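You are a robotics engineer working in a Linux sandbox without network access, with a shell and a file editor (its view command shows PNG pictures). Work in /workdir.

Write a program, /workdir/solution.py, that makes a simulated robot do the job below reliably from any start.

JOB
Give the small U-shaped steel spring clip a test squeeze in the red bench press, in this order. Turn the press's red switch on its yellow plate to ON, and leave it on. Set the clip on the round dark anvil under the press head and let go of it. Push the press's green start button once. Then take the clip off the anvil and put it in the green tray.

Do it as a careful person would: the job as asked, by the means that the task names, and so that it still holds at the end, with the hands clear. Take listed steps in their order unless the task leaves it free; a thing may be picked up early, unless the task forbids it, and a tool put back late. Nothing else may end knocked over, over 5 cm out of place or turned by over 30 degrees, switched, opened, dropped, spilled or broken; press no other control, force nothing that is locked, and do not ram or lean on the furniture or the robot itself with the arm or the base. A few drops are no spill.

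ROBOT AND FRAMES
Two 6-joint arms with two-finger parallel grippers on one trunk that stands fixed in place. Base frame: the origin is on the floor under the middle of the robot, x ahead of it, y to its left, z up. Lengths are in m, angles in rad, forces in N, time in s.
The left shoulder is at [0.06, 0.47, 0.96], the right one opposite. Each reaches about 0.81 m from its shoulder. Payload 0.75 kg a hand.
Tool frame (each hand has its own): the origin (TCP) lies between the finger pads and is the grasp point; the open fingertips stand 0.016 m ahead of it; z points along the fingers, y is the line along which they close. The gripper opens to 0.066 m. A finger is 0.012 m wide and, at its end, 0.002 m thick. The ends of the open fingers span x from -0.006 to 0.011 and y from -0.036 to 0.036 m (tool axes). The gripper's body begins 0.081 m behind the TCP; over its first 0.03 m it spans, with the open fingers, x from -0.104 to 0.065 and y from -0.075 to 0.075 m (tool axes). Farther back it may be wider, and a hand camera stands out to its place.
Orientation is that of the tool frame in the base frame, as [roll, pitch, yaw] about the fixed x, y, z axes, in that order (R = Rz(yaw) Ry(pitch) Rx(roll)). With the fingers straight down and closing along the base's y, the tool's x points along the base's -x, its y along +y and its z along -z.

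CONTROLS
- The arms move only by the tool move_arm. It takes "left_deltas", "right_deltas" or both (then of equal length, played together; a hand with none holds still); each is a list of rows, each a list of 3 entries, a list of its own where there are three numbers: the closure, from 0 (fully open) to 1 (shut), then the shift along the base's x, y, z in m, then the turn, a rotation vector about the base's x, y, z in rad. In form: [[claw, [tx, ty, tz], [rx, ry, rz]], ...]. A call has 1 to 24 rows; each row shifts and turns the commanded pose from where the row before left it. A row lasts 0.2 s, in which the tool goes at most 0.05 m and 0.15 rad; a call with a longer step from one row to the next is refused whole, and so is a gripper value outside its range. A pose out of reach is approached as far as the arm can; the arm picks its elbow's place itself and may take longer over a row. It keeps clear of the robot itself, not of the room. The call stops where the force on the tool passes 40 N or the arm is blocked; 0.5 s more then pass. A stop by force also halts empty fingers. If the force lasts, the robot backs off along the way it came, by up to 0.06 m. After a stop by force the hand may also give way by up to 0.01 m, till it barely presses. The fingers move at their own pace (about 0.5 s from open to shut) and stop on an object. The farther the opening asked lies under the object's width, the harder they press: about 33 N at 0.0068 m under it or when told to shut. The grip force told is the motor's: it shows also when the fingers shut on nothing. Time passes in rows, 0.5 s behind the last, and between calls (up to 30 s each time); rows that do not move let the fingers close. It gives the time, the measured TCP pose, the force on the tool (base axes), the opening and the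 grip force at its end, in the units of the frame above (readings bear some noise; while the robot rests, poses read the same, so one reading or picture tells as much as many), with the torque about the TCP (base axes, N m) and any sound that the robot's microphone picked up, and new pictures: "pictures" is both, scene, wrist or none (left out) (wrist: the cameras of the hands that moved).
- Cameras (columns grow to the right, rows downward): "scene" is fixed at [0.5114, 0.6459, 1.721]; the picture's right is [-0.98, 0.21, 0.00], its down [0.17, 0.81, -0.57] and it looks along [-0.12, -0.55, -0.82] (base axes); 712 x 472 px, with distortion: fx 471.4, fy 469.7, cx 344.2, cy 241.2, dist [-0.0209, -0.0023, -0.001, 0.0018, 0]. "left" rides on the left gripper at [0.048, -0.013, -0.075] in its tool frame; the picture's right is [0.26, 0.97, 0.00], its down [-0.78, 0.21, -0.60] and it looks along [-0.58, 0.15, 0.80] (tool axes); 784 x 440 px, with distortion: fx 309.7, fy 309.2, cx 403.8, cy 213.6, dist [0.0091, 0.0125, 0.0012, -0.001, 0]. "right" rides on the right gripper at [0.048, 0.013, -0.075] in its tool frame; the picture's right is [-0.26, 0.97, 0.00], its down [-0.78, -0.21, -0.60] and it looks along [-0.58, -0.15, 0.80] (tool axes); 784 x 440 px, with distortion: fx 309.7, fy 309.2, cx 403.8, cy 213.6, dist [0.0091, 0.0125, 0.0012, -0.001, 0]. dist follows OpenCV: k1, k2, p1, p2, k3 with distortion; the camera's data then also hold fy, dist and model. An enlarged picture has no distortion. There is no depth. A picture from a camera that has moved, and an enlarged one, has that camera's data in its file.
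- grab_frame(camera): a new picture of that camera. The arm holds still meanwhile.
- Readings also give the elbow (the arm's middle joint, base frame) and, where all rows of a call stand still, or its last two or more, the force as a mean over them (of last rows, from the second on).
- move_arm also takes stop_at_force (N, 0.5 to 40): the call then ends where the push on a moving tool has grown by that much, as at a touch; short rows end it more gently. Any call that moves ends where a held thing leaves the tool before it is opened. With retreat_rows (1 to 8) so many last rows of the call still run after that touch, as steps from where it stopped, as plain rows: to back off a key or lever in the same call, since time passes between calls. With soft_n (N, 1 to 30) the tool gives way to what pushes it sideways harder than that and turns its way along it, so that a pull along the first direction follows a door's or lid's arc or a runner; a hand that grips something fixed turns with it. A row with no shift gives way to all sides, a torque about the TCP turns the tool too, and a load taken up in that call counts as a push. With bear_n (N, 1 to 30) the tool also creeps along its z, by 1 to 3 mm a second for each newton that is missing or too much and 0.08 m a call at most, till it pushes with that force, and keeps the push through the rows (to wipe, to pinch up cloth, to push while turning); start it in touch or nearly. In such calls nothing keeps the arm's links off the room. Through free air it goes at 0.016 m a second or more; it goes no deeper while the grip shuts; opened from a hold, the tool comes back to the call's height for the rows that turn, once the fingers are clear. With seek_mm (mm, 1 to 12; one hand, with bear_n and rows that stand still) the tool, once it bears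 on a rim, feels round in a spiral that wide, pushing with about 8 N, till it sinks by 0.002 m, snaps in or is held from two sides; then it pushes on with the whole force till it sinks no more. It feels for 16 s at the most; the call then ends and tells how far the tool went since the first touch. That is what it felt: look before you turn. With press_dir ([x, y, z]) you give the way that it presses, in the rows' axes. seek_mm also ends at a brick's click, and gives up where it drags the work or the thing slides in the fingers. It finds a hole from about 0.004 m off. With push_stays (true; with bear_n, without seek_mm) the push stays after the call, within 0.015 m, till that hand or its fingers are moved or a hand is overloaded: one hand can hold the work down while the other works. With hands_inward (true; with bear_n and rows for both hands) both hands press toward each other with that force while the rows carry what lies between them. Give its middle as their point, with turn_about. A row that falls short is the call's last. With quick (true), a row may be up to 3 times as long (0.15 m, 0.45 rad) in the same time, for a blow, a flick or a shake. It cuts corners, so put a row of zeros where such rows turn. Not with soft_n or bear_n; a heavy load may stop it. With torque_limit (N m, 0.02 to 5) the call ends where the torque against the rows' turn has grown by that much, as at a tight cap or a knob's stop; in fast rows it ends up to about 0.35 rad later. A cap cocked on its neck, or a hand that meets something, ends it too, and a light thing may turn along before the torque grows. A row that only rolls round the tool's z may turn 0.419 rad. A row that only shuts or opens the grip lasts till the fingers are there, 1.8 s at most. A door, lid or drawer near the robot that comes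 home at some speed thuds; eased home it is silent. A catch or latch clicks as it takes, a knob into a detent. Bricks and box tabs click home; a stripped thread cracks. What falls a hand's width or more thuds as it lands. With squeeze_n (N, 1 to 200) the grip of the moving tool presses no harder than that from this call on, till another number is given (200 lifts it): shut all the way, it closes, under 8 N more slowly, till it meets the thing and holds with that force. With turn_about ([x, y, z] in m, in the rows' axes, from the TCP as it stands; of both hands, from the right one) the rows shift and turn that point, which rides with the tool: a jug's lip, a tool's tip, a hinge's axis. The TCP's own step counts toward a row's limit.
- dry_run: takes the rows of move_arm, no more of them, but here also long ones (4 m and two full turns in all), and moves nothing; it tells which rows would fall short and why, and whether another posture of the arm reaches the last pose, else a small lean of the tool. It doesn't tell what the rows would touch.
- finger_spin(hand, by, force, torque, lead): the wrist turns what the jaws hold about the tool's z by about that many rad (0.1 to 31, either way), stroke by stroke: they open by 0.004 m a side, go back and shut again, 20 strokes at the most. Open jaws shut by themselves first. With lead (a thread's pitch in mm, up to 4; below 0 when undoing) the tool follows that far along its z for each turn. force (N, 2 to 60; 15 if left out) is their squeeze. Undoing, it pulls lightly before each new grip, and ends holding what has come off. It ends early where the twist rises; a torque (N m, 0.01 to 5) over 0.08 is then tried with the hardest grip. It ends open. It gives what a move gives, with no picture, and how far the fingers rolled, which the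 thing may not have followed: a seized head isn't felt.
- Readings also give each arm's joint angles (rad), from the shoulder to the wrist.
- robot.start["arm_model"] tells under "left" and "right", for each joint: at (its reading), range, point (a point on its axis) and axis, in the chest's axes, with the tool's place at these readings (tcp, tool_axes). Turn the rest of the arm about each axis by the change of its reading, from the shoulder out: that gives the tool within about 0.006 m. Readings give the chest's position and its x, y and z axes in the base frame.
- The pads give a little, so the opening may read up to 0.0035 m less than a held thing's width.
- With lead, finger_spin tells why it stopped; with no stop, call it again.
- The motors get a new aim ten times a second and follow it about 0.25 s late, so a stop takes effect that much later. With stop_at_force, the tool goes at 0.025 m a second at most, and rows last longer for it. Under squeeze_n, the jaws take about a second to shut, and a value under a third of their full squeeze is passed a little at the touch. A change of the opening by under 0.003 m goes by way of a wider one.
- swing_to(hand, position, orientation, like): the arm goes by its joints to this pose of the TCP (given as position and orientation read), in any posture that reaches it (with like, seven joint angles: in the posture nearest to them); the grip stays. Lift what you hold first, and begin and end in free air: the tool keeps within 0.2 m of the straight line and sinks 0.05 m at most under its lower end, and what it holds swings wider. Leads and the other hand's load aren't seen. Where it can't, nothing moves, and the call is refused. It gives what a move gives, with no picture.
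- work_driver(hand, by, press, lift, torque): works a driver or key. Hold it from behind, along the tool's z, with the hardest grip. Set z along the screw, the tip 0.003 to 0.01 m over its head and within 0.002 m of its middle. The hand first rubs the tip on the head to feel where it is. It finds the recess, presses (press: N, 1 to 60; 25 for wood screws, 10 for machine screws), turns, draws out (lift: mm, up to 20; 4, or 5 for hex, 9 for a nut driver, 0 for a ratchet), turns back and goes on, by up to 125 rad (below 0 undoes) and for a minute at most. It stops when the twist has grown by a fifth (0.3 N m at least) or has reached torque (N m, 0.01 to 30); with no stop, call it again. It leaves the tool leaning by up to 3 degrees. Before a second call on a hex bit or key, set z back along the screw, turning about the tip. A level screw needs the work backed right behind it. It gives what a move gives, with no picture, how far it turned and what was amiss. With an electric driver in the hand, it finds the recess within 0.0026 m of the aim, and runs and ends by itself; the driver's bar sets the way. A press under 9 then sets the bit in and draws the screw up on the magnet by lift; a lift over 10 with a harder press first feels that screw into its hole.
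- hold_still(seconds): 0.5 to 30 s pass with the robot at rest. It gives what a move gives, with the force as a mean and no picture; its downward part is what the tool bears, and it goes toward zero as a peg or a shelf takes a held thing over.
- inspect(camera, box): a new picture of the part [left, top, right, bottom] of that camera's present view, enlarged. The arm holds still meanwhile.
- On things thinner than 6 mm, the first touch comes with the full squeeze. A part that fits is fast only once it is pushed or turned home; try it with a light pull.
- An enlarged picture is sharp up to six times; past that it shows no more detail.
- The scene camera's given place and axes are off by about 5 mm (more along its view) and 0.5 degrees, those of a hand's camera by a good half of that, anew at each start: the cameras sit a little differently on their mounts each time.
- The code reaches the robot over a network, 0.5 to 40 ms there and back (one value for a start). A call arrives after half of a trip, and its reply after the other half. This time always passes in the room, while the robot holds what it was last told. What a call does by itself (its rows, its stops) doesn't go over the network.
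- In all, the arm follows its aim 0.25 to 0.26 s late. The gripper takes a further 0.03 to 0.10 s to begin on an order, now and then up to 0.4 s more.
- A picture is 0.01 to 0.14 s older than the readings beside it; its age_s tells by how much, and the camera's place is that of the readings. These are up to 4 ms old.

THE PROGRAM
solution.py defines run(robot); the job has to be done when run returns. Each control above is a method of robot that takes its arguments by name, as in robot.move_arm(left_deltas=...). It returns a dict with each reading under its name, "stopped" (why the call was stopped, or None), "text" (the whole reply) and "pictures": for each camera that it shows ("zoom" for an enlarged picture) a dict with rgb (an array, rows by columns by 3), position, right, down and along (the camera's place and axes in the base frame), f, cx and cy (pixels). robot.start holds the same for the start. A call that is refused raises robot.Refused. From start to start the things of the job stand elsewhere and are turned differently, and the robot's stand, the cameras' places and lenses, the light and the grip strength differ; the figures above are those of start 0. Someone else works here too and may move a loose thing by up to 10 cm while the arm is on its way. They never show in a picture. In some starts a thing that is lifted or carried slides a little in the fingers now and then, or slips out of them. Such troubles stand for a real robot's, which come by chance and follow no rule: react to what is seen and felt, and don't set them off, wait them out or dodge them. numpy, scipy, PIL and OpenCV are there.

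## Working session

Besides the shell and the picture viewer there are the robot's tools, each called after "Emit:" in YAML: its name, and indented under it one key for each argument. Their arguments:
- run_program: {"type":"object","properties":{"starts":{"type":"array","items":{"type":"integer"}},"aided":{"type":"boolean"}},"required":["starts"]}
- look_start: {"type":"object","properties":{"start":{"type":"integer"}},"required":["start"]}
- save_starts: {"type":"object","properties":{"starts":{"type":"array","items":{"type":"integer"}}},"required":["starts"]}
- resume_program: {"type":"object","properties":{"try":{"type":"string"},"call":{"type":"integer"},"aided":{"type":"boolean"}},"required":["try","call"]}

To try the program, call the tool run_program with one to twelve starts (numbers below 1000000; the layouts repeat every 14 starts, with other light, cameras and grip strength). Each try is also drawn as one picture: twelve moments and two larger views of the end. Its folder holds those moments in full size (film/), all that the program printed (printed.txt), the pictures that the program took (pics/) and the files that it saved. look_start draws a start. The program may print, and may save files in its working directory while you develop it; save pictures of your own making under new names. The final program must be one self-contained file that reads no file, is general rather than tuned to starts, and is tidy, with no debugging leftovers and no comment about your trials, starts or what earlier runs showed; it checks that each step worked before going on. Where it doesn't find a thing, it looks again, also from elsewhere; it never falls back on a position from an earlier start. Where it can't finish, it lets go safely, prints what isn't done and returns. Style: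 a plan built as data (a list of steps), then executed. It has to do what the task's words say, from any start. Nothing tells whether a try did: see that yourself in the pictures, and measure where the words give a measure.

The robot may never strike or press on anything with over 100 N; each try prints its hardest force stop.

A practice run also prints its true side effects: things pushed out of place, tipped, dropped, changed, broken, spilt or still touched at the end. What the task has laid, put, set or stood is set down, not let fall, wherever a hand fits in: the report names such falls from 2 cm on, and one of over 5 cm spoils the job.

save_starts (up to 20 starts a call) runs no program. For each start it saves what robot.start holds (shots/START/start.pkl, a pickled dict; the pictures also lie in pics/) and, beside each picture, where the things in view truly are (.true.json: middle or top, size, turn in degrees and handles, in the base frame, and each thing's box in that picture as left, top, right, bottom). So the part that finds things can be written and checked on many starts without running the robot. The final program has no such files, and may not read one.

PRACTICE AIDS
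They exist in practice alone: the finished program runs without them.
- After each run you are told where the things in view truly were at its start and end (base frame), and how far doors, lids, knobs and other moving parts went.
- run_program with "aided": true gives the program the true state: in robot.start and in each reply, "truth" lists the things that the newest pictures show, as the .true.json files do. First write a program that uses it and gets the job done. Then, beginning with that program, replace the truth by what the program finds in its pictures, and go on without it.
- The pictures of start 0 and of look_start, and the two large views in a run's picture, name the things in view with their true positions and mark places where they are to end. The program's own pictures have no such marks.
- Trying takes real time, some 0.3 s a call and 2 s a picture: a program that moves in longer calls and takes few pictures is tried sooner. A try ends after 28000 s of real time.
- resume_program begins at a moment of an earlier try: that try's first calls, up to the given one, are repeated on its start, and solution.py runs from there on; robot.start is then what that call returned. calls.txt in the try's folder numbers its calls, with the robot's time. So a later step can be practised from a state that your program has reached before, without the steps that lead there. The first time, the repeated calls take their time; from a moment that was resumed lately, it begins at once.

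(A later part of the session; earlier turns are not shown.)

Emit:
run_program:
  starts: [112,113,114,115,116,117]

```text
start 112: the program ran to its end; ended at 238 s after 138 calls; force stops 0; side effects: none; picture: runs/034_start112/film.png
truly, at the start (base frame, m): rivet press power switch middle [0.397, -0.105, 0.9], turned to 0.0 degrees (shut 0.0, open 90.0); u-shaped spacer middle [0.445, 0.052, 0.881], turned 97.0 degrees; rivet anvil top [0.51, -0.17, 0.96], turned -90.0 degrees; rivet press start button middle [0.403, -0.175, 0.893], slid to -0.0 (shut 0.0, open 0.004); kit tray top [0.636, 0.287, 0.864], turned 101.0 degrees; rivet snap middle [0.51, -0.17, 1.101], slid to 0.0 (shut 0.0, open 0.054)
truly, at the end (base frame, m): rivet press power switch middle [0.397, -0.105, 0.9], turned to 90.0 degrees (shut 0.0, open 90.0); u-shaped spacer middle [0.637, 0.286, 0.885], turned 116.0 degrees; rivet anvil top [0.51, -0.17, 0.96], turned -90.0 degrees; rivet press start button middle [0.403, -0.175, 0.893], slid to -0.0 (shut 0.0, open 0.004); kit tray top [0.636, 0.287, 0.864], turned 101.0 degrees; rivet snap middle [0.51, -0.17, 1.101], slid to 0.0 (shut 0.0, open 0.054)
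truly, parts that move: rivet press power switch turns from 0 (shut) to 90 (open) degrees: 0 at the start, 0 to 90 on the way, 90 at the end; rivet press start button slides from 0 (shut) to 4 (open) mm: -0 at the start, -0 to 4 on the way, -0 at the end; rivet snap slides from 0 (shut) to 54 (open) mm: 0 at the start, 0 to 52.3 on the way, 0 at the end; hinge leaves drawer slides from 0 (shut) to 368 (open) mm: 0 at the start, 0 to 0 on the way, 0 at the end; u bolts drawer slides from 0 (shut) to 368 (open) mm: 0 at the start, 0 to 0 on the way, 0 at the end
Done.

start 113: the program ran to its end; ended at 168 s after 96 calls; force stops 0; side effects: none; picture: runs/034_start113/film.png
truly, at the start (base frame, m): rivet press power switch middle [0.297, 0.045, 0.9], turned to 0.0 degrees (shut 0.0, open 90.0); u-shaped spacer middle [0.321, 0.19, 0.881], turned 40.0 degrees; rivet anvil top [0.41, -0.02, 0.96], turned -90.0 degrees; rivet press start button middle [0.303, -0.025, 0.893], slid to -0.0 (shut 0.0, open 0.004); kit tray top [0.565, 0.517, 0.864], turned -57.0 degrees; rivet snap middle [0.41, -0.02, 1.101], slid to 0.0 (shut 0.0, open 0.054); kit tray middle [0.565, 0.517, 0.895], turned -57.0 degrees
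truly, at the end (base frame, m): rivet press power switch middle [0.297, 0.045, 0.9], turned to 90.0 degrees (shut 0.0, open 90.0); u-shaped spacer middle [0.613, 0.45, 0.885], turned 123.0 degrees; rivet anvil top [0.41, -0.02, 0.96], turned -90.0 degrees; rivet press start button middle [0.303, -0.025, 0.893], slid to -0.0 (shut 0.0, open 0.004); kit tray middle [0.565, 0.517, 0.895], turned -57.0 degrees
truly, parts that move: rivet press power switch turns from 0 (shut) to 90 (open) degrees: 0 at the start, 0 to 90 on the way, 90 at the end; rivet press start button slides from 0 (shut) to 4 (open) mm: -0 at the start, -0 to 4 on the way, -0 at the end; rivet snap slides from 0 (shut) to 54 (open) mm: 0 at the start, 0 to 52.3 on the way, 0 at the end; hinge leaves drawer slides from 0 (shut) to 368 (open) mm: 0 at the start, 0 to 0 on the way, 0 at the end
Done.

start 114: the program ran to its end; ended at 190 s after 116 calls; force stops 0; side effects: none; picture: runs/034_start114/film.png
truly, at the start (base frame, m): rivet press power switch middle [0.397, -0.055, 0.9], turned to 0.0 degrees (shut 0.0, open 90.0); u-shaped spacer middle [0.366, 0.217, 0.881], turned 48.0 degrees; rivet anvil top [0.51, -0.12, 0.96], turned -90.0 degrees; rivet press start button middle [0.403, -0.125, 0.893], slid to -0.0 (shut 0.0, open 0.004); kit tray top [0.608, 0.451, 0.864], turned 104.0 degrees; rivet snap middle [0.51, -0.12, 1.101], slid to 0.0 (shut 0.0, open 0.054)
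truly, at the end (base frame, m): rivet press power switch middle [0.397, -0.055, 0.9], turned to 90.0 degrees (shut 0.0, open 90.0); u-shaped spacer middle [0.602, 0.457, 0.885], turned -1.0 degrees; rivet anvil top [0.51, -0.12, 0.96], turned -90.0 degrees; rivet press start button middle [0.403, -0.125, 0.893], slid to -0.0 (shut 0.0, open 0.004); kit tray top [0.608, 0.451, 0.864], turned 104.0 degrees; rivet snap middle [0.51, -0.12, 1.101], slid to 0.0 (shut 0.0, open 0.054)
truly, parts that move: rivet press power switch turns from 0 (shut) to 90 (open) degrees: 0 at the start, 0 to 90 on the way, 90 at the end; rivet press start button slides from 0 (shut) to 4 (open) mm: -0 at the start, -0 to 4 on the way, -0 at the end; rivet snap slides from 0 (shut) to 54 (open) mm: 0 at the start, 0 to 52.3 on the way, 0 at the end; hinge leaves drawer slides from 0 (shut) to 368 (open) mm: 0 at the start, 0 to 0 on the way, 0 at the end; u bolts drawer slides from 0 (shut) to 368 (open) mm: 0 at the start, 0 to 0 on the way, 0 at the end
Done.

start 115: the program ran to its end; ended at 244 s after 125 calls; force stops 0; side effects: none; picture: runs/034_start115/film.png
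truly, at the start (base frame, m): rivet press power switch middle [0.397, -0.005, 0.9], turned to 0.0 degrees (shut 0.0, open 90.0); u-shaped spacer middle [0.521, 0.214, 0.881], turned -163.0 degrees; rivet anvil top [0.51, -0.07, 0.96], turned -90.0 degrees; rivet press start button middle [0.403, -0.075, 0.893], slid to -0.0 (shut 0.0, open 0.004); kit tray top [0.725, 0.442, 0.864], turned -122.0 degrees; rivet snap middle [0.51, -0.07, 1.101], slid to 0.0 (shut 0.0, open 0.054)
truly, at the end (base frame, m): rivet press power switch middle [0.397, -0.005, 0.9], turned to 90.0 degrees (shut 0.0, open 90.0); u-shaped spacer middle [0.705, 0.41, 0.885], turned -31.0 degrees; rivet anvil top [0.51, -0.07, 0.96], turned -90.0 degrees; rivet press start button middle [0.403, -0.075, 0.893], slid to -0.0 (shut 0.0, open 0.004); kit tray top [0.725, 0.442, 0.864], turned -122.0 degrees
truly, parts that move: rivet press power switch turns from 0 (shut) to 90 (open) degrees: 0 at the start, 0 to 90 on the way, 90 at the end; rivet press start button slides from 0 (shut) to 4 (open) mm: -0 at the start, -0 to 4 on the way, -0 at the end; rivet snap slides from 0 (shut) to 54 (open) mm: 0 at the start, 0 to 52.3 on the way, 0 at the end; hinge leaves drawer slides from 0 (shut) to 368 (open) mm: 0 at the start, 0 to 0 on the way, 0 at the end; u bolts drawer slides from 0 (shut) to 368 (open) mm: 0 at the start, 0 to 0 on the way, 0 at the end
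Done.

start 116: the program ran to its end; ended at 264 s after 152 calls; force stops 0; side effects: none; picture: runs/034_start116/film.png
truly, at the start (base frame, m): rivet press power switch middle [0.297, -0.155, 0.9], turned to 0.0 degrees (shut 0.0, open 90.0); u-shaped spacer middle [0.384, 0.006, 0.881], turned 113.0 degrees; rivet anvil top [0.41, -0.22, 0.96], turned -90.0 degrees; rivet press start button middle [0.303, -0.225, 0.893], slid to -0.0 (shut 0.0, open 0.004); kit tray top [0.576, 0.252, 0.864], turned -167.0 degrees; rivet snap middle [0.41, -0.22, 1.101], slid to 0.0 (shut 0.0, open 0.054); paint rag middle [0.323, 0.822, 0.878]; kit tray middle [0.576, 0.252, 0.895], turned -167.0 degrees
truly, at the end (base frame, m): rivet press power switch middle [0.297, -0.155, 0.9], turned to 90.0 degrees (shut 0.0, open 90.0); u-shaped spacer middle [0.573, 0.248, 0.885], turned 164.0 degrees; rivet anvil top [0.41, -0.22, 0.96], turned -90.0 degrees; rivet press start button middle [0.303, -0.225, 0.893], slid to -0.0 (shut 0.0, open 0.004); kit tray top [0.576, 0.252, 0.864], turned -167.0 degrees; rivet snap middle [0.41, -0.22, 1.101], slid to 0.0 (shut 0.0, open 0.054)
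truly, parts that move: rivet press power switch turns from 0 (shut) to 90 (open) degrees: 0 at the start, 0 to 90 on the way, 90 at the end; rivet press start button slides from 0 (shut) to 4 (open) mm: -0 at the start, -0 to 4 on the way, -0 at the end; rivet snap slides from 0 (shut) to 54 (open) mm: 0 at the start, 0 to 52.3 on the way, 0 at the end; hinge leaves drawer slides from 0 (shut) to 368 (open) mm: 0 at the start, 0 to 0 on the way, 0 at the end; u bolts drawer slides from 0 (shut) to 368 (open) mm: 0 at the start, 0 to 0 on the way, 0 at the end
Done.

start 117: the program ran to its end; ended at 277 s after 153 calls; force stops 0; side effects: none; picture: runs/034_start117/film.png
truly, at the start (base frame, m): rivet press power switch middle [0.497, -0.155, 0.9], turned to 0.0 degrees (shut 0.0, open 90.0); u-shaped spacer middle [0.531, 0.148, 0.881], turned -107.0 degrees; rivet anvil top [0.61, -0.22, 0.96], turned -90.0 degrees; rivet press start button middle [0.503, -0.225, 0.893], slid to -0.0 (shut 0.0, open 0.004); kit tray top [0.77, 0.347, 0.864], turned -114.0 degrees; rivet snap middle [0.61, -0.22, 1.101], slid to 0.0 (shut 0.0, open 0.054)
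truly, at the end (base frame, m): rivet press power switch middle [0.497, -0.155, 0.9], turned to 90.0 degrees (shut 0.0, open 90.0); u-shaped spacer middle [0.754, 0.311, 0.885], turned -23.0 degrees; rivet anvil top [0.61, -0.22, 0.96], turned -90.0 degrees; rivet press start button middle [0.503, -0.225, 0.893], slid to -0.0 (shut 0.0, open 0.004); kit tray top [0.77, 0.347, 0.864], turned -114.0 degrees
truly, parts that move: rivet press power switch turns from 0 (shut) to 90 (open) degrees: 0 at the start, 0 to 90 on the way, 90 at the end; rivet press start button slides from 0 (shut) to 4 (open) mm: -0 at the start, -0 to 4 on the way, -0 at the end; rivet snap slides from 0 (shut) to 54 (open) mm: 0 at the start, 0 to 52.3 on the way, 0 at the end; hinge leaves drawer slides from 0 (shut) to 368 (open) mm: 0 at the start, 0 to 0 on the way, 0 at the end; u bolts drawer slides from 0 (shut) to 368 (open) mm: 0 at the start, 0 to 0 on the way, 0 at the end
Done.
```

Emit:
run_program:
  starts: [118,119,120,121,122,123]

```text
start 118: the program ran to its end; ended at 205 s after 126 calls; force stops 0; side effects: none; picture: runs/035_start118/film.png
truly, at the start (base frame, m): rivet press power switch middle [0.397, -0.005, 0.9], turned to 0.0 degrees (shut 0.0, open 90.0); u-shaped spacer middle [0.358, 0.127, 0.881], turned 81.0 degrees; rivet anvil top [0.51, -0.07, 0.96], turned -90.0 degrees; rivet press start button middle [0.403, -0.075, 0.893], slid to -0.0 (shut 0.0, open 0.004); kit tray top [0.719, 0.298, 0.864], turned -138.0 degrees; rivet snap middle [0.51, -0.07, 1.101], slid to 0.0 (shut 0.0, open 0.054)
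truly, at the end (base frame, m): rivet press power switch middle [0.397, -0.005, 0.9], turned to 90.0 degrees (shut 0.0, open 90.0); u-shaped spacer middle [0.688, 0.273, 0.885], turned 134.0 degrees; rivet anvil top [0.51, -0.07, 0.96], turned -90.0 degrees; rivet press start button middle [0.403, -0.075, 0.893], slid to -0.0 (shut 0.0, open 0.004); kit tray top [0.719, 0.298, 0.864], turned -138.0 degrees
truly, parts that move: rivet press power switch turns from 0 (shut) to 90 (open) degrees: 0 at the start, 0 to 90 on the way, 90 at the end; rivet press start button slides from 0 (shut) to 4 (open) mm: -0 at the start, -0 to 4 on the way, -0 at the end; rivet snap slides from 0 (shut) to 54 (open) mm: 0 at the start, 0 to 52.3 on the way, 0 at the end; hinge leaves drawer slides from 0 (shut) to 368 (open) mm: 0 at the start, 0 to 0 on the way, 0 at the end; u bolts drawer slides from 0 (shut) to 368 (open) mm: 0 at the start, 0 to 0 on the way, 0 at the end
Done.

start 119: the program ran to its end; ended at 249 s after 156 calls; force stops 0; side effects: none; picture: runs/035_start119/film.png
truly, at the start (base frame, m): rivet press power switch middle [0.397, -0.155, 0.9], turned to 0.0 degrees (shut 0.0, open 90.0); u-shaped spacer middle [0.561, -0.056, 0.881], turned 70.0 degrees; rivet anvil top [0.51, -0.22, 0.96], turned -90.0 degrees; rivet press start button middle [0.403, -0.225, 0.893], slid to -0.0 (shut 0.0, open 0.004); kit tray top [0.631, 0.297, 0.864], turned 175.0 degrees; rivet snap middle [0.51, -0.22, 1.101], slid to 0.0 (shut 0.0, open 0.054)
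truly, at the end (base frame, m): rivet press power switch middle [0.397, -0.155, 0.9], turned to 90.0 degrees (shut 0.0, open 90.0); u-shaped spacer middle [0.626, 0.301, 0.885], turned 10.0 degrees; rivet anvil top [0.51, -0.22, 0.96], turned -90.0 degrees; rivet press start button middle [0.403, -0.225, 0.893], slid to -0.0 (shut 0.0, open 0.004); kit tray top [0.631, 0.297, 0.864], turned 175.0 degrees; rivet snap middle [0.51, -0.22, 1.101], slid to 0.0 (shut 0.0, open 0.054)
truly, parts that move: rivet press power switch turns from 0 (shut) to 90 (open) degrees: 0 at the start, 0 to 90 on the way, 90 at the end; rivet press start button slides from 0 (shut) to 4 (open) mm: -0 at the start, -0 to 4 on the way, -0 at the end; rivet snap slides from 0 (shut) to 54 (open) mm: 0 at the start, 0 to 52.3 on the way, 0 at the end; hinge leaves drawer slides from 0 (shut) to 368 (open) mm: 0 at the start, 0 to 0 on the way, 0 at the end; u bolts drawer slides from 0 (shut) to 368 (open) mm: 0 at the start, 0 to 0 on the way, 0 at the end
Trouble, trying to put the clip in the tray: the left arm was stopped in row 7 (left hand): the held thing left the tool; the commanded pose is now the measured one.
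Done.

start 120: the program ran to its end; ended at 195 s after 128 calls; force stops 0; side effects: none; picture: runs/035_start120/film.png
truly, at the start (base frame, m): rivet press power switch middle [0.447, -0.005, 0.9], turned to 0.0 degrees (shut 0.0, open 90.0); u-shaped spacer middle [0.46, 0.218, 0.881], turned -1.0 degrees; rivet anvil top [0.56, -0.07, 0.96], turned -90.0 degrees; rivet press start button middle [0.453, -0.075, 0.893], slid to -0.0 (shut 0.0, open 0.004); kit tray top [0.604, 0.487, 0.864], turned -117.0 degrees; rivet snap middle [0.56, -0.07, 1.101], slid to 0.0 (shut 0.0, open 0.054)
truly, at the end (base frame, m): rivet press power switch middle [0.447, -0.005, 0.9], turned to 90.0 degrees (shut 0.0, open 90.0); u-shaped spacer middle [0.597, 0.485, 0.885], turned -11.0 degrees; rivet anvil top [0.56, -0.07, 0.96], turned -90.0 degrees; rivet press start button middle [0.453, -0.075, 0.893], slid to -0.0 (shut 0.0, open 0.004); kit tray top [0.604, 0.487, 0.864], turned -117.0 degrees
truly, parts that move: rivet press power switch turns from 0 (shut) to 90 (open) degrees: 0 at the start, 0 to 90 on the way, 90 at the end; rivet press start button slides from 0 (shut) to 4 (open) mm: -0 at the start, -0 to 4 on the way, -0 at the end; rivet snap slides from 0 (shut) to 54 (open) mm: 0 at the start, 0 to 52.3 on the way, 0 at the end; hinge leaves drawer slides from 0 (shut) to 368 (open) mm: 0 at the start, 0 to 0 on the way, 0 at the end; u bolts drawer slides from 0 (shut) to 368 (open) mm: 0 at the start, 0 to 0 on the way, 0 at the end
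Done.

start 121: the program ran to its end; ended at 237 s after 141 calls; force stops 0; side effects: none; picture: runs/035_start121/film.png
truly, at the start (base frame, m): rivet press power switch middle [0.397, -0.055, 0.9], turned to 0.0 degrees (shut 0.0, open 90.0); u-shaped spacer middle [0.458, 0.084, 0.881], turned 132.0 degrees; rivet anvil top [0.51, -0.12, 0.96], turned -90.0 degrees; rivet press start button middle [0.403, -0.125, 0.893], slid to -0.0 (shut 0.0, open 0.004); kit tray top [0.737, 0.316, 0.864], turned 146.0 degrees; rivet snap middle [0.51, -0.12, 1.101], slid to 0.0 (shut 0.0, open 0.054)
truly, at the end (base frame, m): rivet press power switch middle [0.397, -0.055, 0.9], turned to 90.0 degrees (shut 0.0, open 90.0); u-shaped spacer middle [0.705, 0.34, 0.885], turned 147.0 degrees; rivet anvil top [0.51, -0.12, 0.96], turned -90.0 degrees; rivet press start button middle [0.403, -0.125, 0.893], slid to -0.0 (shut 0.0, open 0.004); kit tray top [0.737, 0.316, 0.864], turned 146.0 degrees
truly, parts that move: rivet press power switch turns from 0 (shut) to 90 (open) degrees: 0 at the start, 0 to 90 on the way, 90 at the end; rivet press start button slides from 0 (shut) to 4 (open) mm: -0 at the start, -0 to 4 on the way, -0 at the end; rivet snap slides from 0 (shut) to 54 (open) mm: 0 at the start, 0 to 52.3 on the way, 0 at the end; hinge leaves drawer slides from 0 (shut) to 368 (open) mm: 0 at the start, 0 to 0 on the way, 0 at the end; u bolts drawer slides from 0 (shut) to 368 (open) mm: 0 at the start, 0 to 0 on the way, 0 at the end
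Done.

start 122: the program ran to its end; ended at 232 s after 146 calls; force stops 0; side effects: none; picture: runs/035_start122/film.png
truly, at the start (base frame, m): rivet press power switch middle [0.397, -0.155, 0.9], turned to 0.0 degrees (shut 0.0, open 90.0); u-shaped spacer middle [0.38, 0.179, 0.881], turned -69.0 degrees; rivet anvil top [0.51, -0.22, 0.96], turned -90.0 degrees; rivet press start button middle [0.403, -0.225, 0.893], slid to -0.0 (shut 0.0, open 0.004); kit tray top [0.757, 0.294, 0.864], turned -54.0 degrees; rivet snap middle [0.51, -0.22, 1.101], slid to 0.0 (shut 0.0, open 0.054)
truly, at the end (base frame, m): rivet press power switch middle [0.397, -0.155, 0.9], turned to 90.0 degrees (shut 0.0, open 90.0); u-shaped spacer middle [0.761, 0.296, 0.885], turned -24.0 degrees; rivet anvil top [0.51, -0.22, 0.96], turned -90.0 degrees; rivet press start button middle [0.403, -0.225, 0.893], slid to -0.0 (shut 0.0, open 0.004); kit tray top [0.757, 0.294, 0.864], turned -54.0 degrees; rivet snap middle [0.51, -0.22, 1.101], slid to 0.0 (shut 0.0, open 0.054)
truly, parts that move: rivet press power switch turns from 0 (shut) to 90 (open) degrees: 0 at the start, 0 to 90 on the way, 90 at the end; rivet press start button slides from 0 (shut) to 4 (open) mm: -0 at the start, -0 to 4 on the way, -0 at the end; rivet snap slides from 0 (shut) to 54 (open) mm: 0 at the start, 0 to 52.3 on the way, 0 at the end; hinge leaves drawer slides from 0 (shut) to 368 (open) mm: 0 at the start, 0 to 0 on the way, 0 at the end; u bolts drawer slides from 0 (shut) to 368 (open) mm: 0 at the start, 0 to 0 on the way, 0 at the end
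Done.

start 123: the program ran to its end; ended at 224 s after 137 calls; force stops 0; side effects: none; picture: runs/035_start123/film.png
truly, at the start (base frame, m): rivet press power switch middle [0.397, -0.105, 0.9], turned to 0.0 degrees (shut 0.0, open 90.0); u-shaped spacer middle [0.563, 0.146, 0.881], turned -26.0 degrees; rivet anvil top [0.51, -0.17, 0.96], turned -90.0 degrees; rivet press start button middle [0.403, -0.175, 0.893], slid to -0.0 (shut 0.0, open 0.004); kit tray top [0.773, 0.32, 0.864], turned 0.0 degrees; rivet snap middle [0.51, -0.17, 1.101], slid to 0.0 (shut 0.0, open 0.054)
truly, at the end (base frame, m): rivet press power switch middle [0.397, -0.105, 0.9], turned to 90.0 degrees (shut 0.0, open 90.0); u-shaped spacer middle [0.691, 0.324, 0.885], turned 0.0 degrees; rivet anvil top [0.51, -0.17, 0.96], turned -90.0 degrees; rivet press start button middle [0.403, -0.175, 0.893], slid to -0.0 (shut 0.0, open 0.004); kit tray top [0.773, 0.32, 0.864], turned 0.0 degrees; rivet snap middle [0.51, -0.17, 1.101], slid to 0.0 (shut 0.0, open 0.054)
truly, parts that move: rivet press power switch turns from 0 (shut) to 90 (open) degrees: 0 at the start, 0 to 90 on the way, 90 at the end; rivet press start button slides from 0 (shut) to 4 (open) mm: -0 at the start, -0 to 4 on the way, -0 at the end; rivet snap slides from 0 (shut) to 54 (open) mm: 0 at the start, 0 to 52.3 on the way, 0 at the end; hinge leaves drawer slides from 0 (shut) to 368 (open) mm: 0 at the start, 0 to 0 on the way, 0 at the end; u bolts drawer slides from 0 (shut) to 368 (open) mm: 0 at the start, 0 to 0 on the way, 0 at the end
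Done.
```

Emit:
run_program:
  starts: [124,125,126,127,128,129]

```text
start 124: the program ran to its end; ended at 225 s after 138 calls; force stops 0; side effects: none; picture: runs/036_start124/film.png
truly, at the start (base frame, m): rivet press power switch middle [0.397, -0.155, 0.9], turned to 0.0 degrees (shut 0.0, open 90.0); u-shaped spacer middle [0.508, -0.041, 0.881], turned -50.0 degrees; rivet anvil top [0.51, -0.22, 0.96], turned -90.0 degrees; rivet press start button middle [0.403, -0.225, 0.893], slid to -0.0 (shut 0.0, open 0.004); kit tray top [0.544, 0.201, 0.864], turned 51.0 degrees; rivet snap middle [0.51, -0.22, 1.101], slid to 0.0 (shut 0.0, open 0.054); kit tray middle [0.544, 0.201, 0.895], turned 51.0 degrees
truly, at the end (base frame, m): rivet press power switch middle [0.397, -0.155, 0.9], turned to 90.0 degrees (shut 0.0, open 90.0); u-shaped spacer middle [0.549, 0.201, 0.885], turned -25.0 degrees; rivet anvil top [0.51, -0.22, 0.96], turned -90.0 degrees; rivet press start button middle [0.403, -0.225, 0.893], slid to -0.0 (shut 0.0, open 0.004); kit tray top [0.544, 0.201, 0.864], turned 51.0 degrees; rivet snap middle [0.51, -0.22, 1.101], slid to 0.0 (shut 0.0, open 0.054)
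truly, parts that move: rivet press power switch turns from 0 (shut) to 90 (open) degrees: 0 at the start, 0 to 90 on the way, 90 at the end; rivet press start button slides from 0 (shut) to 4 (open) mm: -0 at the start, -0 to 4 on the way, -0 at the end; rivet snap slides from 0 (shut) to 54 (open) mm: 0 at the start, 0 to 52.3 on the way, 0 at the end; hinge leaves drawer slides from 0 (shut) to 368 (open) mm: 0 at the start, 0 to 0 on the way, 0 at the end; u bolts drawer slides from 0 (shut) to 368 (open) mm: 0 at the start, 0 to 0 on the way, 0 at the end
Done.

start 125: the program ran to its end; ended at 220 s after 132 calls; force stops 0; side effects: none; picture: runs/036_start125/film.png
truly, at the start (base frame, m): rivet press power switch middle [0.397, -0.055, 0.9], turned to 0.0 degrees (shut 0.0, open 90.0); u-shaped spacer middle [0.362, 0.175, 0.881], turned -116.0 degrees; rivet anvil top [0.51, -0.12, 0.96], turned -90.0 degrees; rivet press start button middle [0.403, -0.125, 0.893], slid to -0.0 (shut 0.0, open 0.004); kit tray top [0.64, 0.369, 0.864], turned 97.0 degrees; rivet snap middle [0.51, -0.12, 1.101], slid to 0.0 (shut 0.0, open 0.054)
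truly, at the end (base frame, m): rivet press power switch middle [0.397, -0.055, 0.9], turned to 90.0 degrees (shut 0.0, open 90.0); u-shaped spacer middle [0.64, 0.368, 0.885], turned -8.0 degrees; rivet anvil top [0.51, -0.12, 0.96], turned -90.0 degrees; rivet press start button middle [0.403, -0.125, 0.893], slid to -0.0 (shut 0.0, open 0.004); kit tray top [0.64, 0.369, 0.864], turned 97.0 degrees
truly, parts that move: rivet press power switch turns from 0 (shut) to 90 (open) degrees: 0 at the start, 0 to 90 on the way, 90 at the end; rivet press start button slides from 0 (shut) to 4 (open) mm: -0 at the start, -0 to 4 on the way, -0 at the end; rivet snap slides from 0 (shut) to 54 (open) mm: 0 at the start, 0 to 52.3 on the way, 0 at the end; hinge leaves drawer slides from 0 (shut) to 368 (open) mm: 0 at the start, 0 to 0 on the way, 0 at the end; u bolts drawer slides from 0 (shut) to 368 (open) mm: 0 at the start, 0 to 0 on the way, 0 at the end
Done.

start 126: the program ran to its end; ended at 241 s after 150 calls; force stops 0; side effects: none; picture: runs/036_start126/film.png
truly, at the start (base frame, m): rivet press power switch middle [0.397, -0.105, 0.9], turned to 0.0 degrees (shut 0.0, open 90.0); u-shaped spacer middle [0.445, 0.052, 0.881], turned 97.0 degrees; rivet anvil top [0.51, -0.17, 0.96], turned -90.0 degrees; rivet press start button middle [0.403, -0.175, 0.893], slid to -0.0 (shut 0.0, open 0.004); kit tray top [0.636, 0.287, 0.864], turned 101.0 degrees; rivet snap middle [0.51, -0.17, 1.101], slid to 0.0 (shut 0.0, open 0.054)
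truly, at the end (base frame, m): rivet press power switch middle [0.397, -0.105, 0.9], turned to 90.0 degrees (shut 0.0, open 90.0); u-shaped spacer middle [0.637, 0.287, 0.885], turned 131.0 degrees; rivet anvil top [0.51, -0.17, 0.96], turned -90.0 degrees; rivet press start button middle [0.403, -0.175, 0.893], slid to -0.0 (shut 0.0, open 0.004); kit tray top [0.636, 0.287, 0.864], turned 101.0 degrees; rivet snap middle [0.51, -0.17, 1.101], slid to 0.0 (shut 0.0, open 0.054)
truly, parts that move: rivet press power switch turns from 0 (shut) to 90 (open) degrees: 0 at the start, 0 to 90 on the way, 90 at the end; rivet press start button slides from 0 (shut) to 4 (open) mm: -0 at the start, -0 to 4 on the way, -0 at the end; rivet snap slides from 0 (shut) to 54 (open) mm: 0 at the start, 0 to 52.3 on the way, 0 at the end; hinge leaves drawer slides from 0 (shut) to 368 (open) mm: 0 at the start, 0 to 0 on the way, 0 at the end; u bolts drawer slides from 0 (shut) to 368 (open) mm: 0 at the start, 0 to 0 on the way, 0 at the end
Trouble, trying to put the clip in the tray: the right arm was stopped in row 11 (right hand): the held thing left the tool; the commanded pose is now the measured one.
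Done.

start 127: the program ran to its end; ended at 163 s after 97 calls; force stops 0; side effects: none; picture: runs/036_start127/film.png
truly, at the start (base frame, m): rivet press power switch middle [0.297, 0.045, 0.9], turned to 0.0 degrees (shut 0.0, open 90.0); u-shaped spacer middle [0.321, 0.19, 0.881], turned 40.0 degrees; rivet anvil top [0.41, -0.02, 0.96], turned -90.0 degrees; rivet press start button middle [0.303, -0.025, 0.893], slid to -0.0 (shut 0.0, open 0.004); kit tray top [0.565, 0.517, 0.864], turned -57.0 degrees; rivet snap middle [0.41, -0.02, 1.101], slid to 0.0 (shut 0.0, open 0.054); kit tray middle [0.565, 0.517, 0.895], turned -57.0 degrees
truly, at the end (base frame, m): rivet press power switch middle [0.297, 0.045, 0.9], turned to 90.0 degrees (shut 0.0, open 90.0); u-shaped spacer middle [0.608, 0.448, 0.885], turned 124.0 degrees; rivet anvil top [0.41, -0.02, 0.96], turned -90.0 degrees; rivet press start button middle [0.303, -0.025, 0.893], slid to -0.0 (shut 0.0, open 0.004); kit tray top [0.565, 0.517, 0.864], turned -57.0 degrees; kit tray middle [0.565, 0.517, 0.895], turned -57.0 degrees
truly, parts that move: rivet press power switch turns from 0 (shut) to 90 (open) degrees: 0 at the start, 0 to 90 on the way, 90 at the end; rivet press start button slides from 0 (shut) to 4 (open) mm: -0 at the start, -0 to 4 on the way, -0 at the end; rivet snap slides from 0 (shut) to 54 (open) mm: 0 at the start, 0 to 52.3 on the way, 0 at the end; hinge leaves drawer slides from 0 (shut) to 368 (open) mm: 0 at the start, 0 to 0 on the way, 0 at the end; u bolts drawer slides from 0 (shut) to 368 (open) mm: 0 at the start, 0 to 0 on the way, 0 at the end
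Done.

start 128: the program ran to its end; ended at 177 s after 116 calls; force stops 0; side effects: none; picture: runs/036_start128/film.png
truly, at the start (base frame, m): rivet press power switch middle [0.397, -0.055, 0.9], turned to 0.0 degrees (shut 0.0, open 90.0); u-shaped spacer middle [0.366, 0.217, 0.881], turned 48.0 degrees; rivet anvil top [0.51, -0.12, 0.96], turned -90.0 degrees; rivet press start button middle [0.403, -0.125, 0.893], slid to -0.0 (shut 0.0, open 0.004); kit tray top [0.608, 0.451, 0.864], turned 104.0 degrees; rivet snap middle [0.51, -0.12, 1.101], slid to 0.0 (shut 0.0, open 0.054)
truly, at the end (base frame, m): rivet press power switch middle [0.397, -0.055, 0.9], turned to 90.0 degrees (shut 0.0, open 90.0); u-shaped spacer middle [0.603, 0.453, 0.885], turned -1.0 degrees; rivet anvil top [0.51, -0.12, 0.96], turned -90.0 degrees; rivet press start button middle [0.403, -0.125, 0.893], slid to -0.0 (shut 0.0, open 0.004); kit tray top [0.608, 0.451, 0.864], turned 104.0 degrees; rivet snap middle [0.51, -0.12, 1.101], slid to 0.0 (shut 0.0, open 0.054)
truly, parts that move: rivet press power switch turns from 0 (shut) to 90 (open) degrees: 0 at the start, 0 to 90 on the way, 90 at the end; rivet press start button slides from 0 (shut) to 4 (open) mm: -0 at the start, -0 to 4 on the way, -0 at the end; rivet snap slides from 0 (shut) to 54 (open) mm: 0 at the start, 0 to 52.3 on the way, 0 at the end; hinge leaves drawer slides from 0 (shut) to 368 (open) mm: 0 at the start, 0 to 0 on the way, 0 at the end; u bolts drawer slides from 0 (shut) to 368 (open) mm: 0 at the start, 0 to 0 on the way, 0 at the end
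Done.

start 129: the program ran to its end; ended at 226 s after 124 calls; force stops 0; side effects: none; picture: runs/036_start129/film.png
truly, at the start (base frame, m): rivet press power switch middle [0.397, -0.005, 0.9], turned to 0.0 degrees (shut 0.0, open 90.0); u-shaped spacer middle [0.521, 0.214, 0.881], turned -163.0 degrees; rivet anvil top [0.51, -0.07, 0.96], turned -90.0 degrees; rivet press start button middle [0.403, -0.075, 0.893], slid to -0.0 (shut 0.0, open 0.004); kit tray top [0.725, 0.442, 0.864], turned -122.0 degrees; rivet snap middle [0.51, -0.07, 1.101], slid to 0.0 (shut 0.0, open 0.054)
truly, at the end (base frame, m): rivet press power switch middle [0.397, -0.005, 0.9], turned to 90.0 degrees (shut 0.0, open 90.0); u-shaped spacer middle [0.704, 0.411, 0.885], turned 149.0 degrees; rivet anvil top [0.51, -0.07, 0.96], turned -90.0 degrees; rivet press start button middle [0.403, -0.075, 0.893], slid to -0.0 (shut 0.0, open 0.004); kit tray top [0.725, 0.442, 0.864], turned -122.0 degrees
truly, parts that move: rivet press power switch turns from 0 (shut) to 90 (open) degrees: 0 at the start, 0 to 90 on the way, 90 at the end; rivet press start button slides from 0 (shut) to 4 (open) mm: -0 at the start, -0 to 4 on the way, -0 at the end; rivet snap slides from 0 (shut) to 54 (open) mm: 0 at the start, 0 to 52.3 on the way, 0 at the end; hinge leaves drawer slides from 0 (shut) to 368 (open) mm: 0 at the start, 0 to 0 on the way, 0 at the end; u bolts drawer slides from 0 (shut) to 368 (open) mm: 0 at the start, 0 to 0 on the way, 0 at the end
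Done.
```

View /workdir/runs/035_start119/film.png

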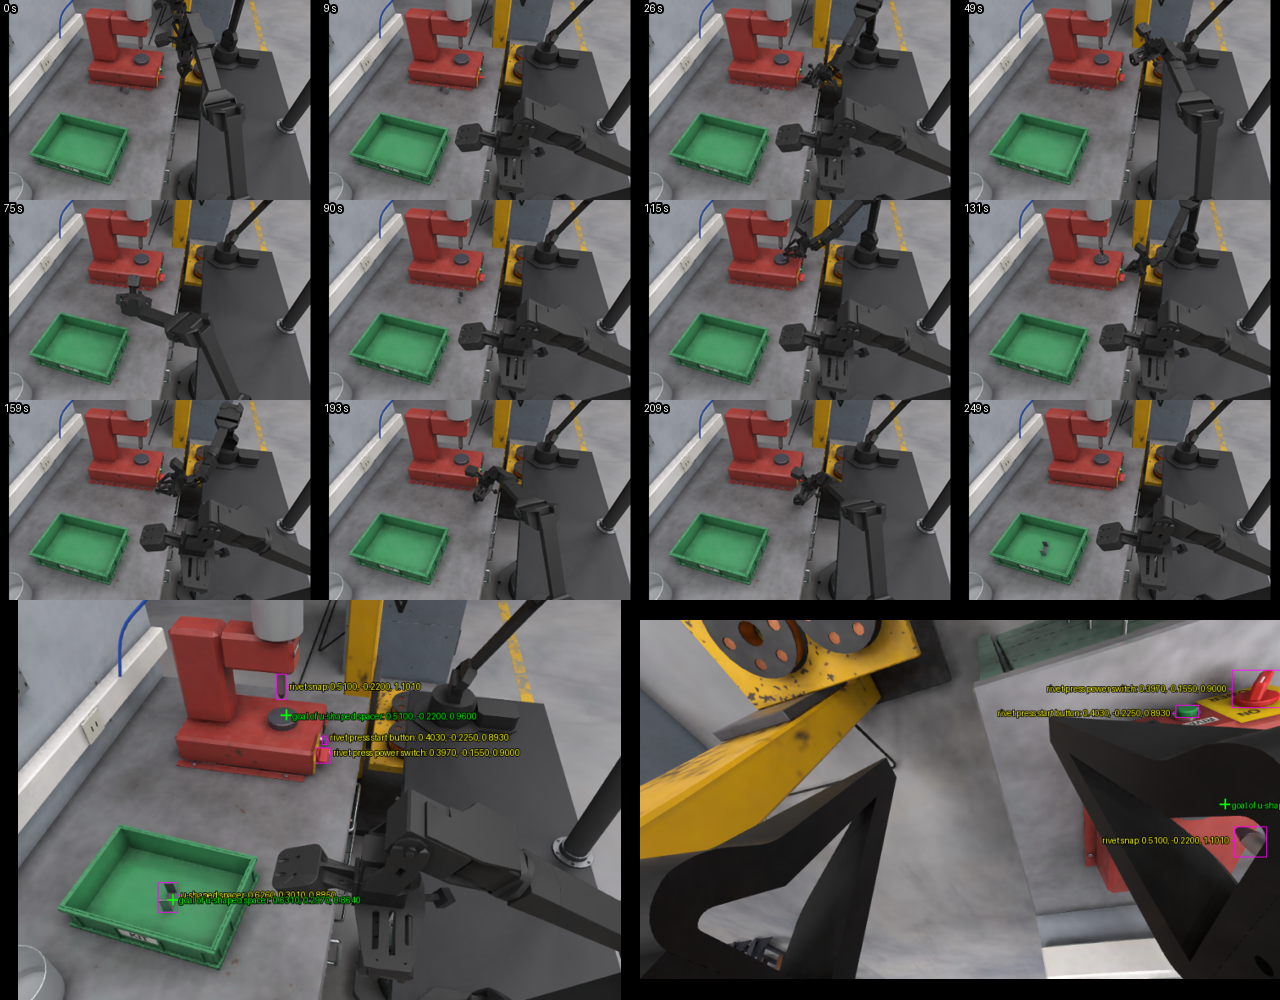

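```bash
cd /workdir; ls runs/036_start124/pics | head -6; grep -n -B3 -m1 hold_still runs/036_start124/calls.txt; ls runs/036_start124/pics/*.png | wc -l; grep -cE "grab_frame|inspect" runs/036_start124/calls.txt
```

```text
000_left.json
000_left.png
000_right.json
000_right.png
000_scene.json
000_scene.png
81-81 128.0 s move_arm
82-82 129.3 s move_arm
83-83 129.4 s grab_frame
84:84 136.1 s hold_still
43
40
```

```bash
cd /workdir; cat > dev/t46.py <<'E'
import glob,cv2,numpy as np,re,os
tiles=[]
for d in sorted(glob.glob('runs/03[456]_start*')):
    calls=[l.split() for l in open(d+'/calls.txt') if l[0].isdigit()]
    k=[c[3] for c in calls].index('hold_still'); n=sum(c[3] in('grab_frame','inspect') for c in calls[:k])
    pics=[p for p in sorted(glob.glob(d+'/pics/*.png')) if not os.path.basename(p).startswith('000')]
    im=cv2.imread(pics[n-1])[::-1,::-1]; im=cv2.resize(im[:,140:640],(300,264)).copy()
    cv2.putText(im,'%s %ss'%(d[-3:],calls[k-1][1]),(4,16),0,.55,(0,255,255),2); tiles.append(im)
tiles+=[tiles[0]*0]*(-len(tiles)%5)
cv2.imwrite('/tmp/v.png',np.vstack([np.hstack(tiles[i:i+5]) for i in range(0,len(tiles),5)]))
E
python3 dev/t46.py; cmp solution.py /tmp/solution_v8.py && cmp solution.py runs/036_start129/solution.py && echo same; grep -nE "open\(|pickle|truth|import os|import sys|print\(" solution.py; grep -niE "#.*(start [0-9]|trial|earlier|run [0-9]|debug)" solution.py
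```

```text
same
1645:                print(f"Trouble, trying to {name}: {trouble}.")
1667:    print(f"Not done: {'; '.join(job.undone)}." if job.undone else "Done.")
```

View /tmp/v.png

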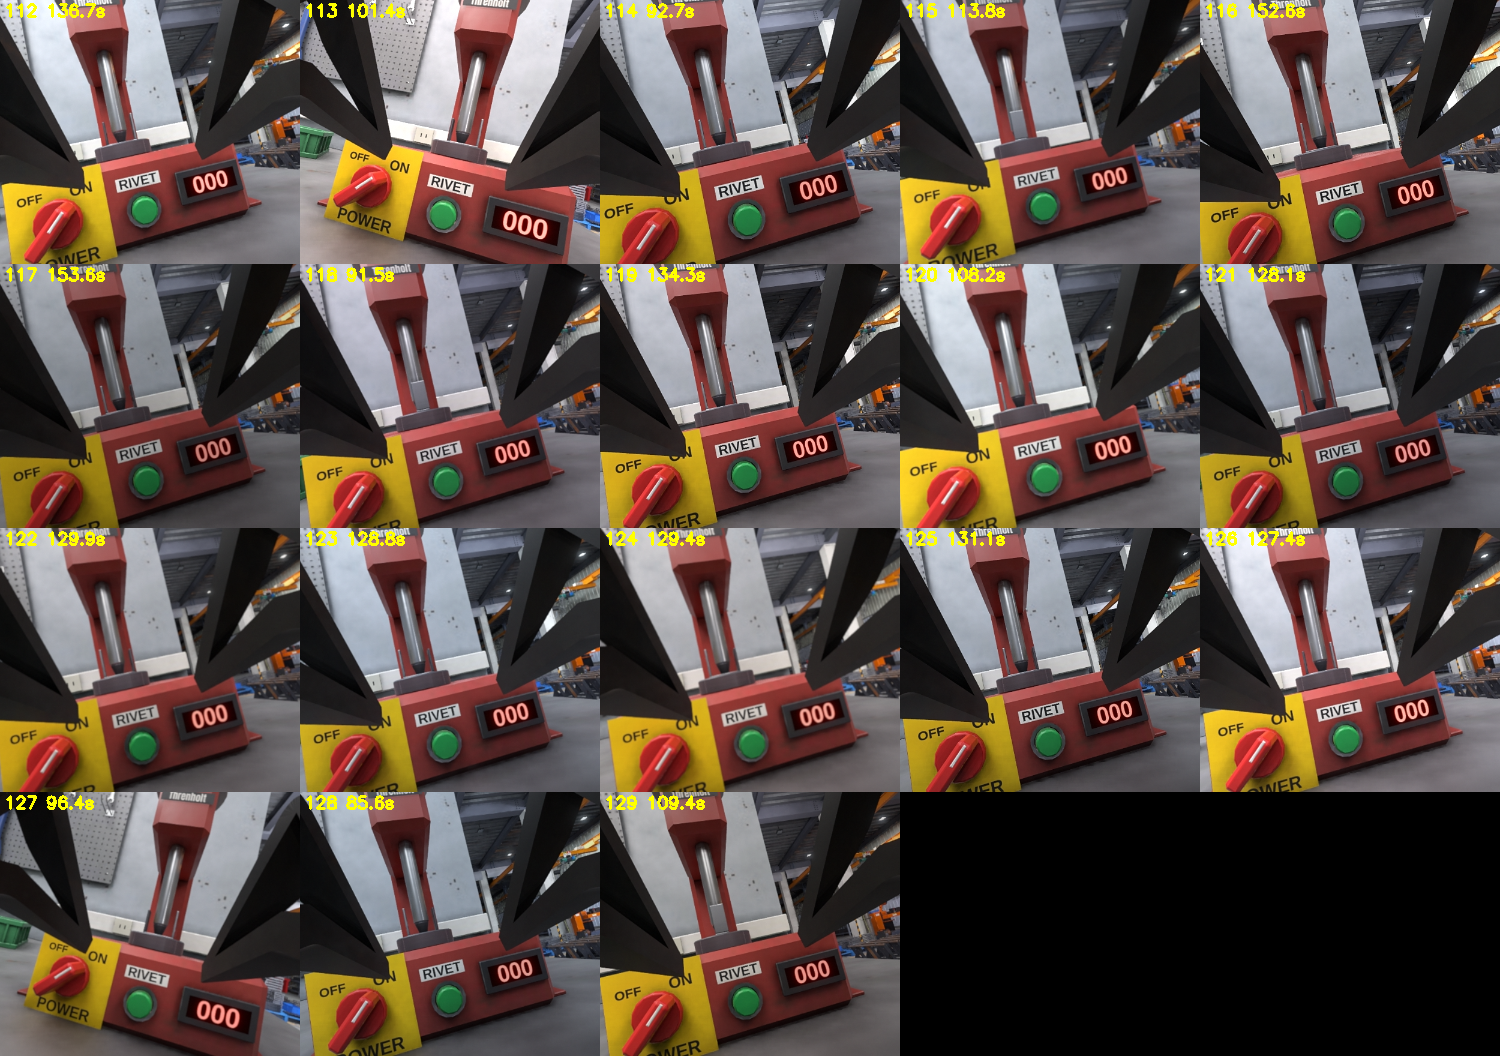

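```bash
cd /workdir; cat > dev/t47.py <<'E'
import glob,cv2,numpy as np,os
tiles=[]
for d in sorted(glob.glob('runs/03[456]_start*')):
    im=cv2.imread(sorted(glob.glob(d+'/pics/*.png'))[-1])[::-1,::-1]; im=cv2.resize(im,(356,200)).copy()
    cv2.putText(im,d[-3:],(4,16),0,.55,(0,255,255),2); tiles.append(im)
tiles+=[tiles[0]*0]*(-len(tiles)%4)
cv2.imwrite('/tmp/v.png',np.vstack([np.hstack(tiles[i:i+4]) for i in range(0,len(tiles),4)]))
E
python3 dev/t47.py
```

```text
(no output)
```

View /tmp/v.png

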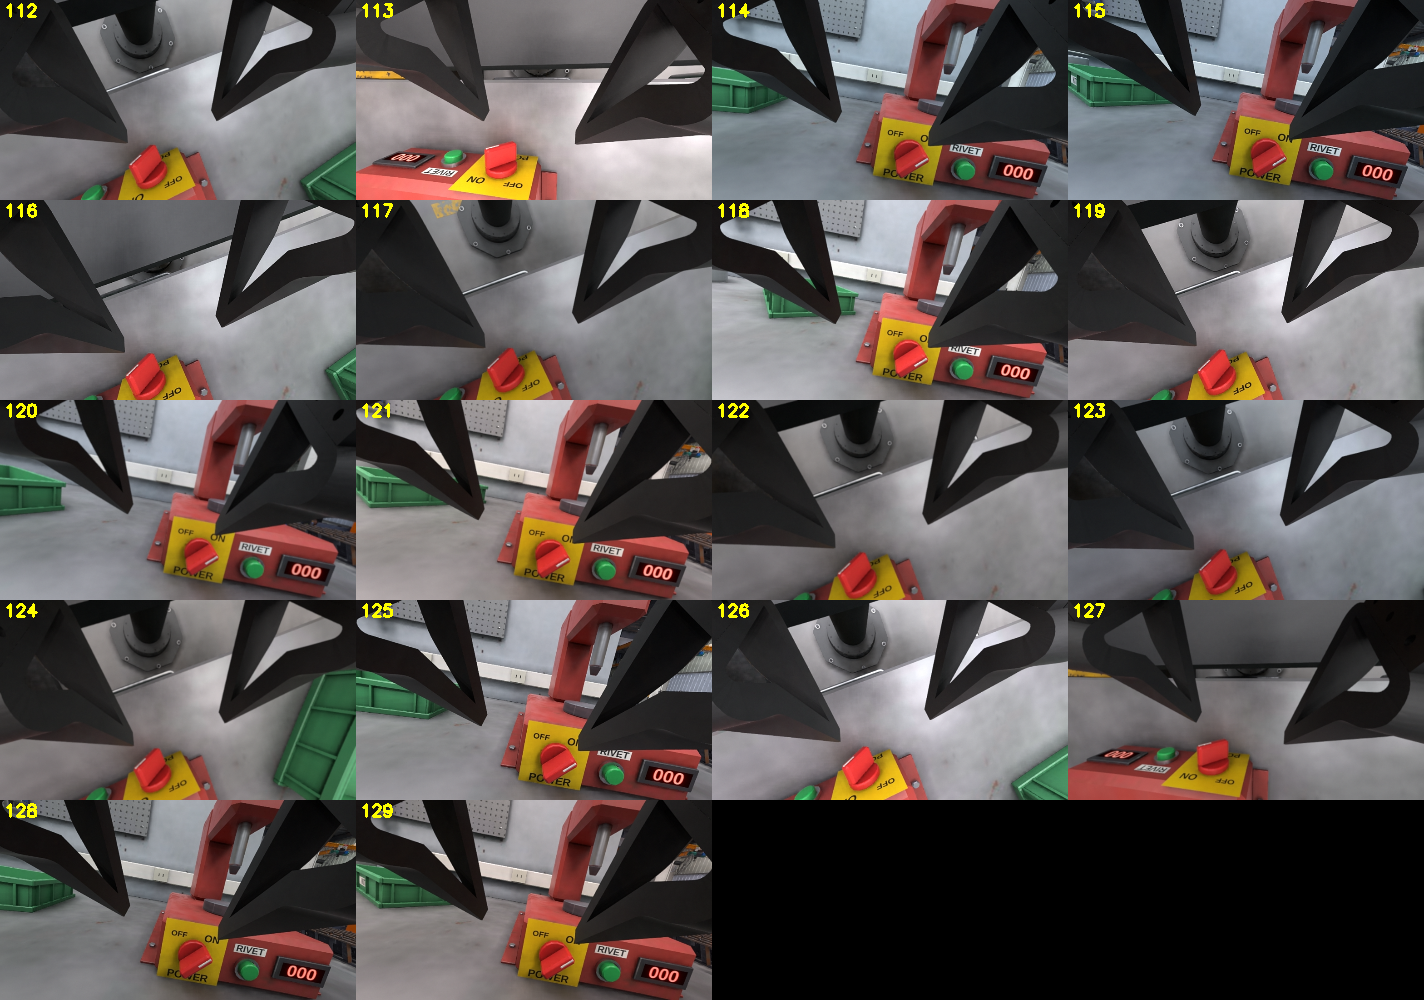

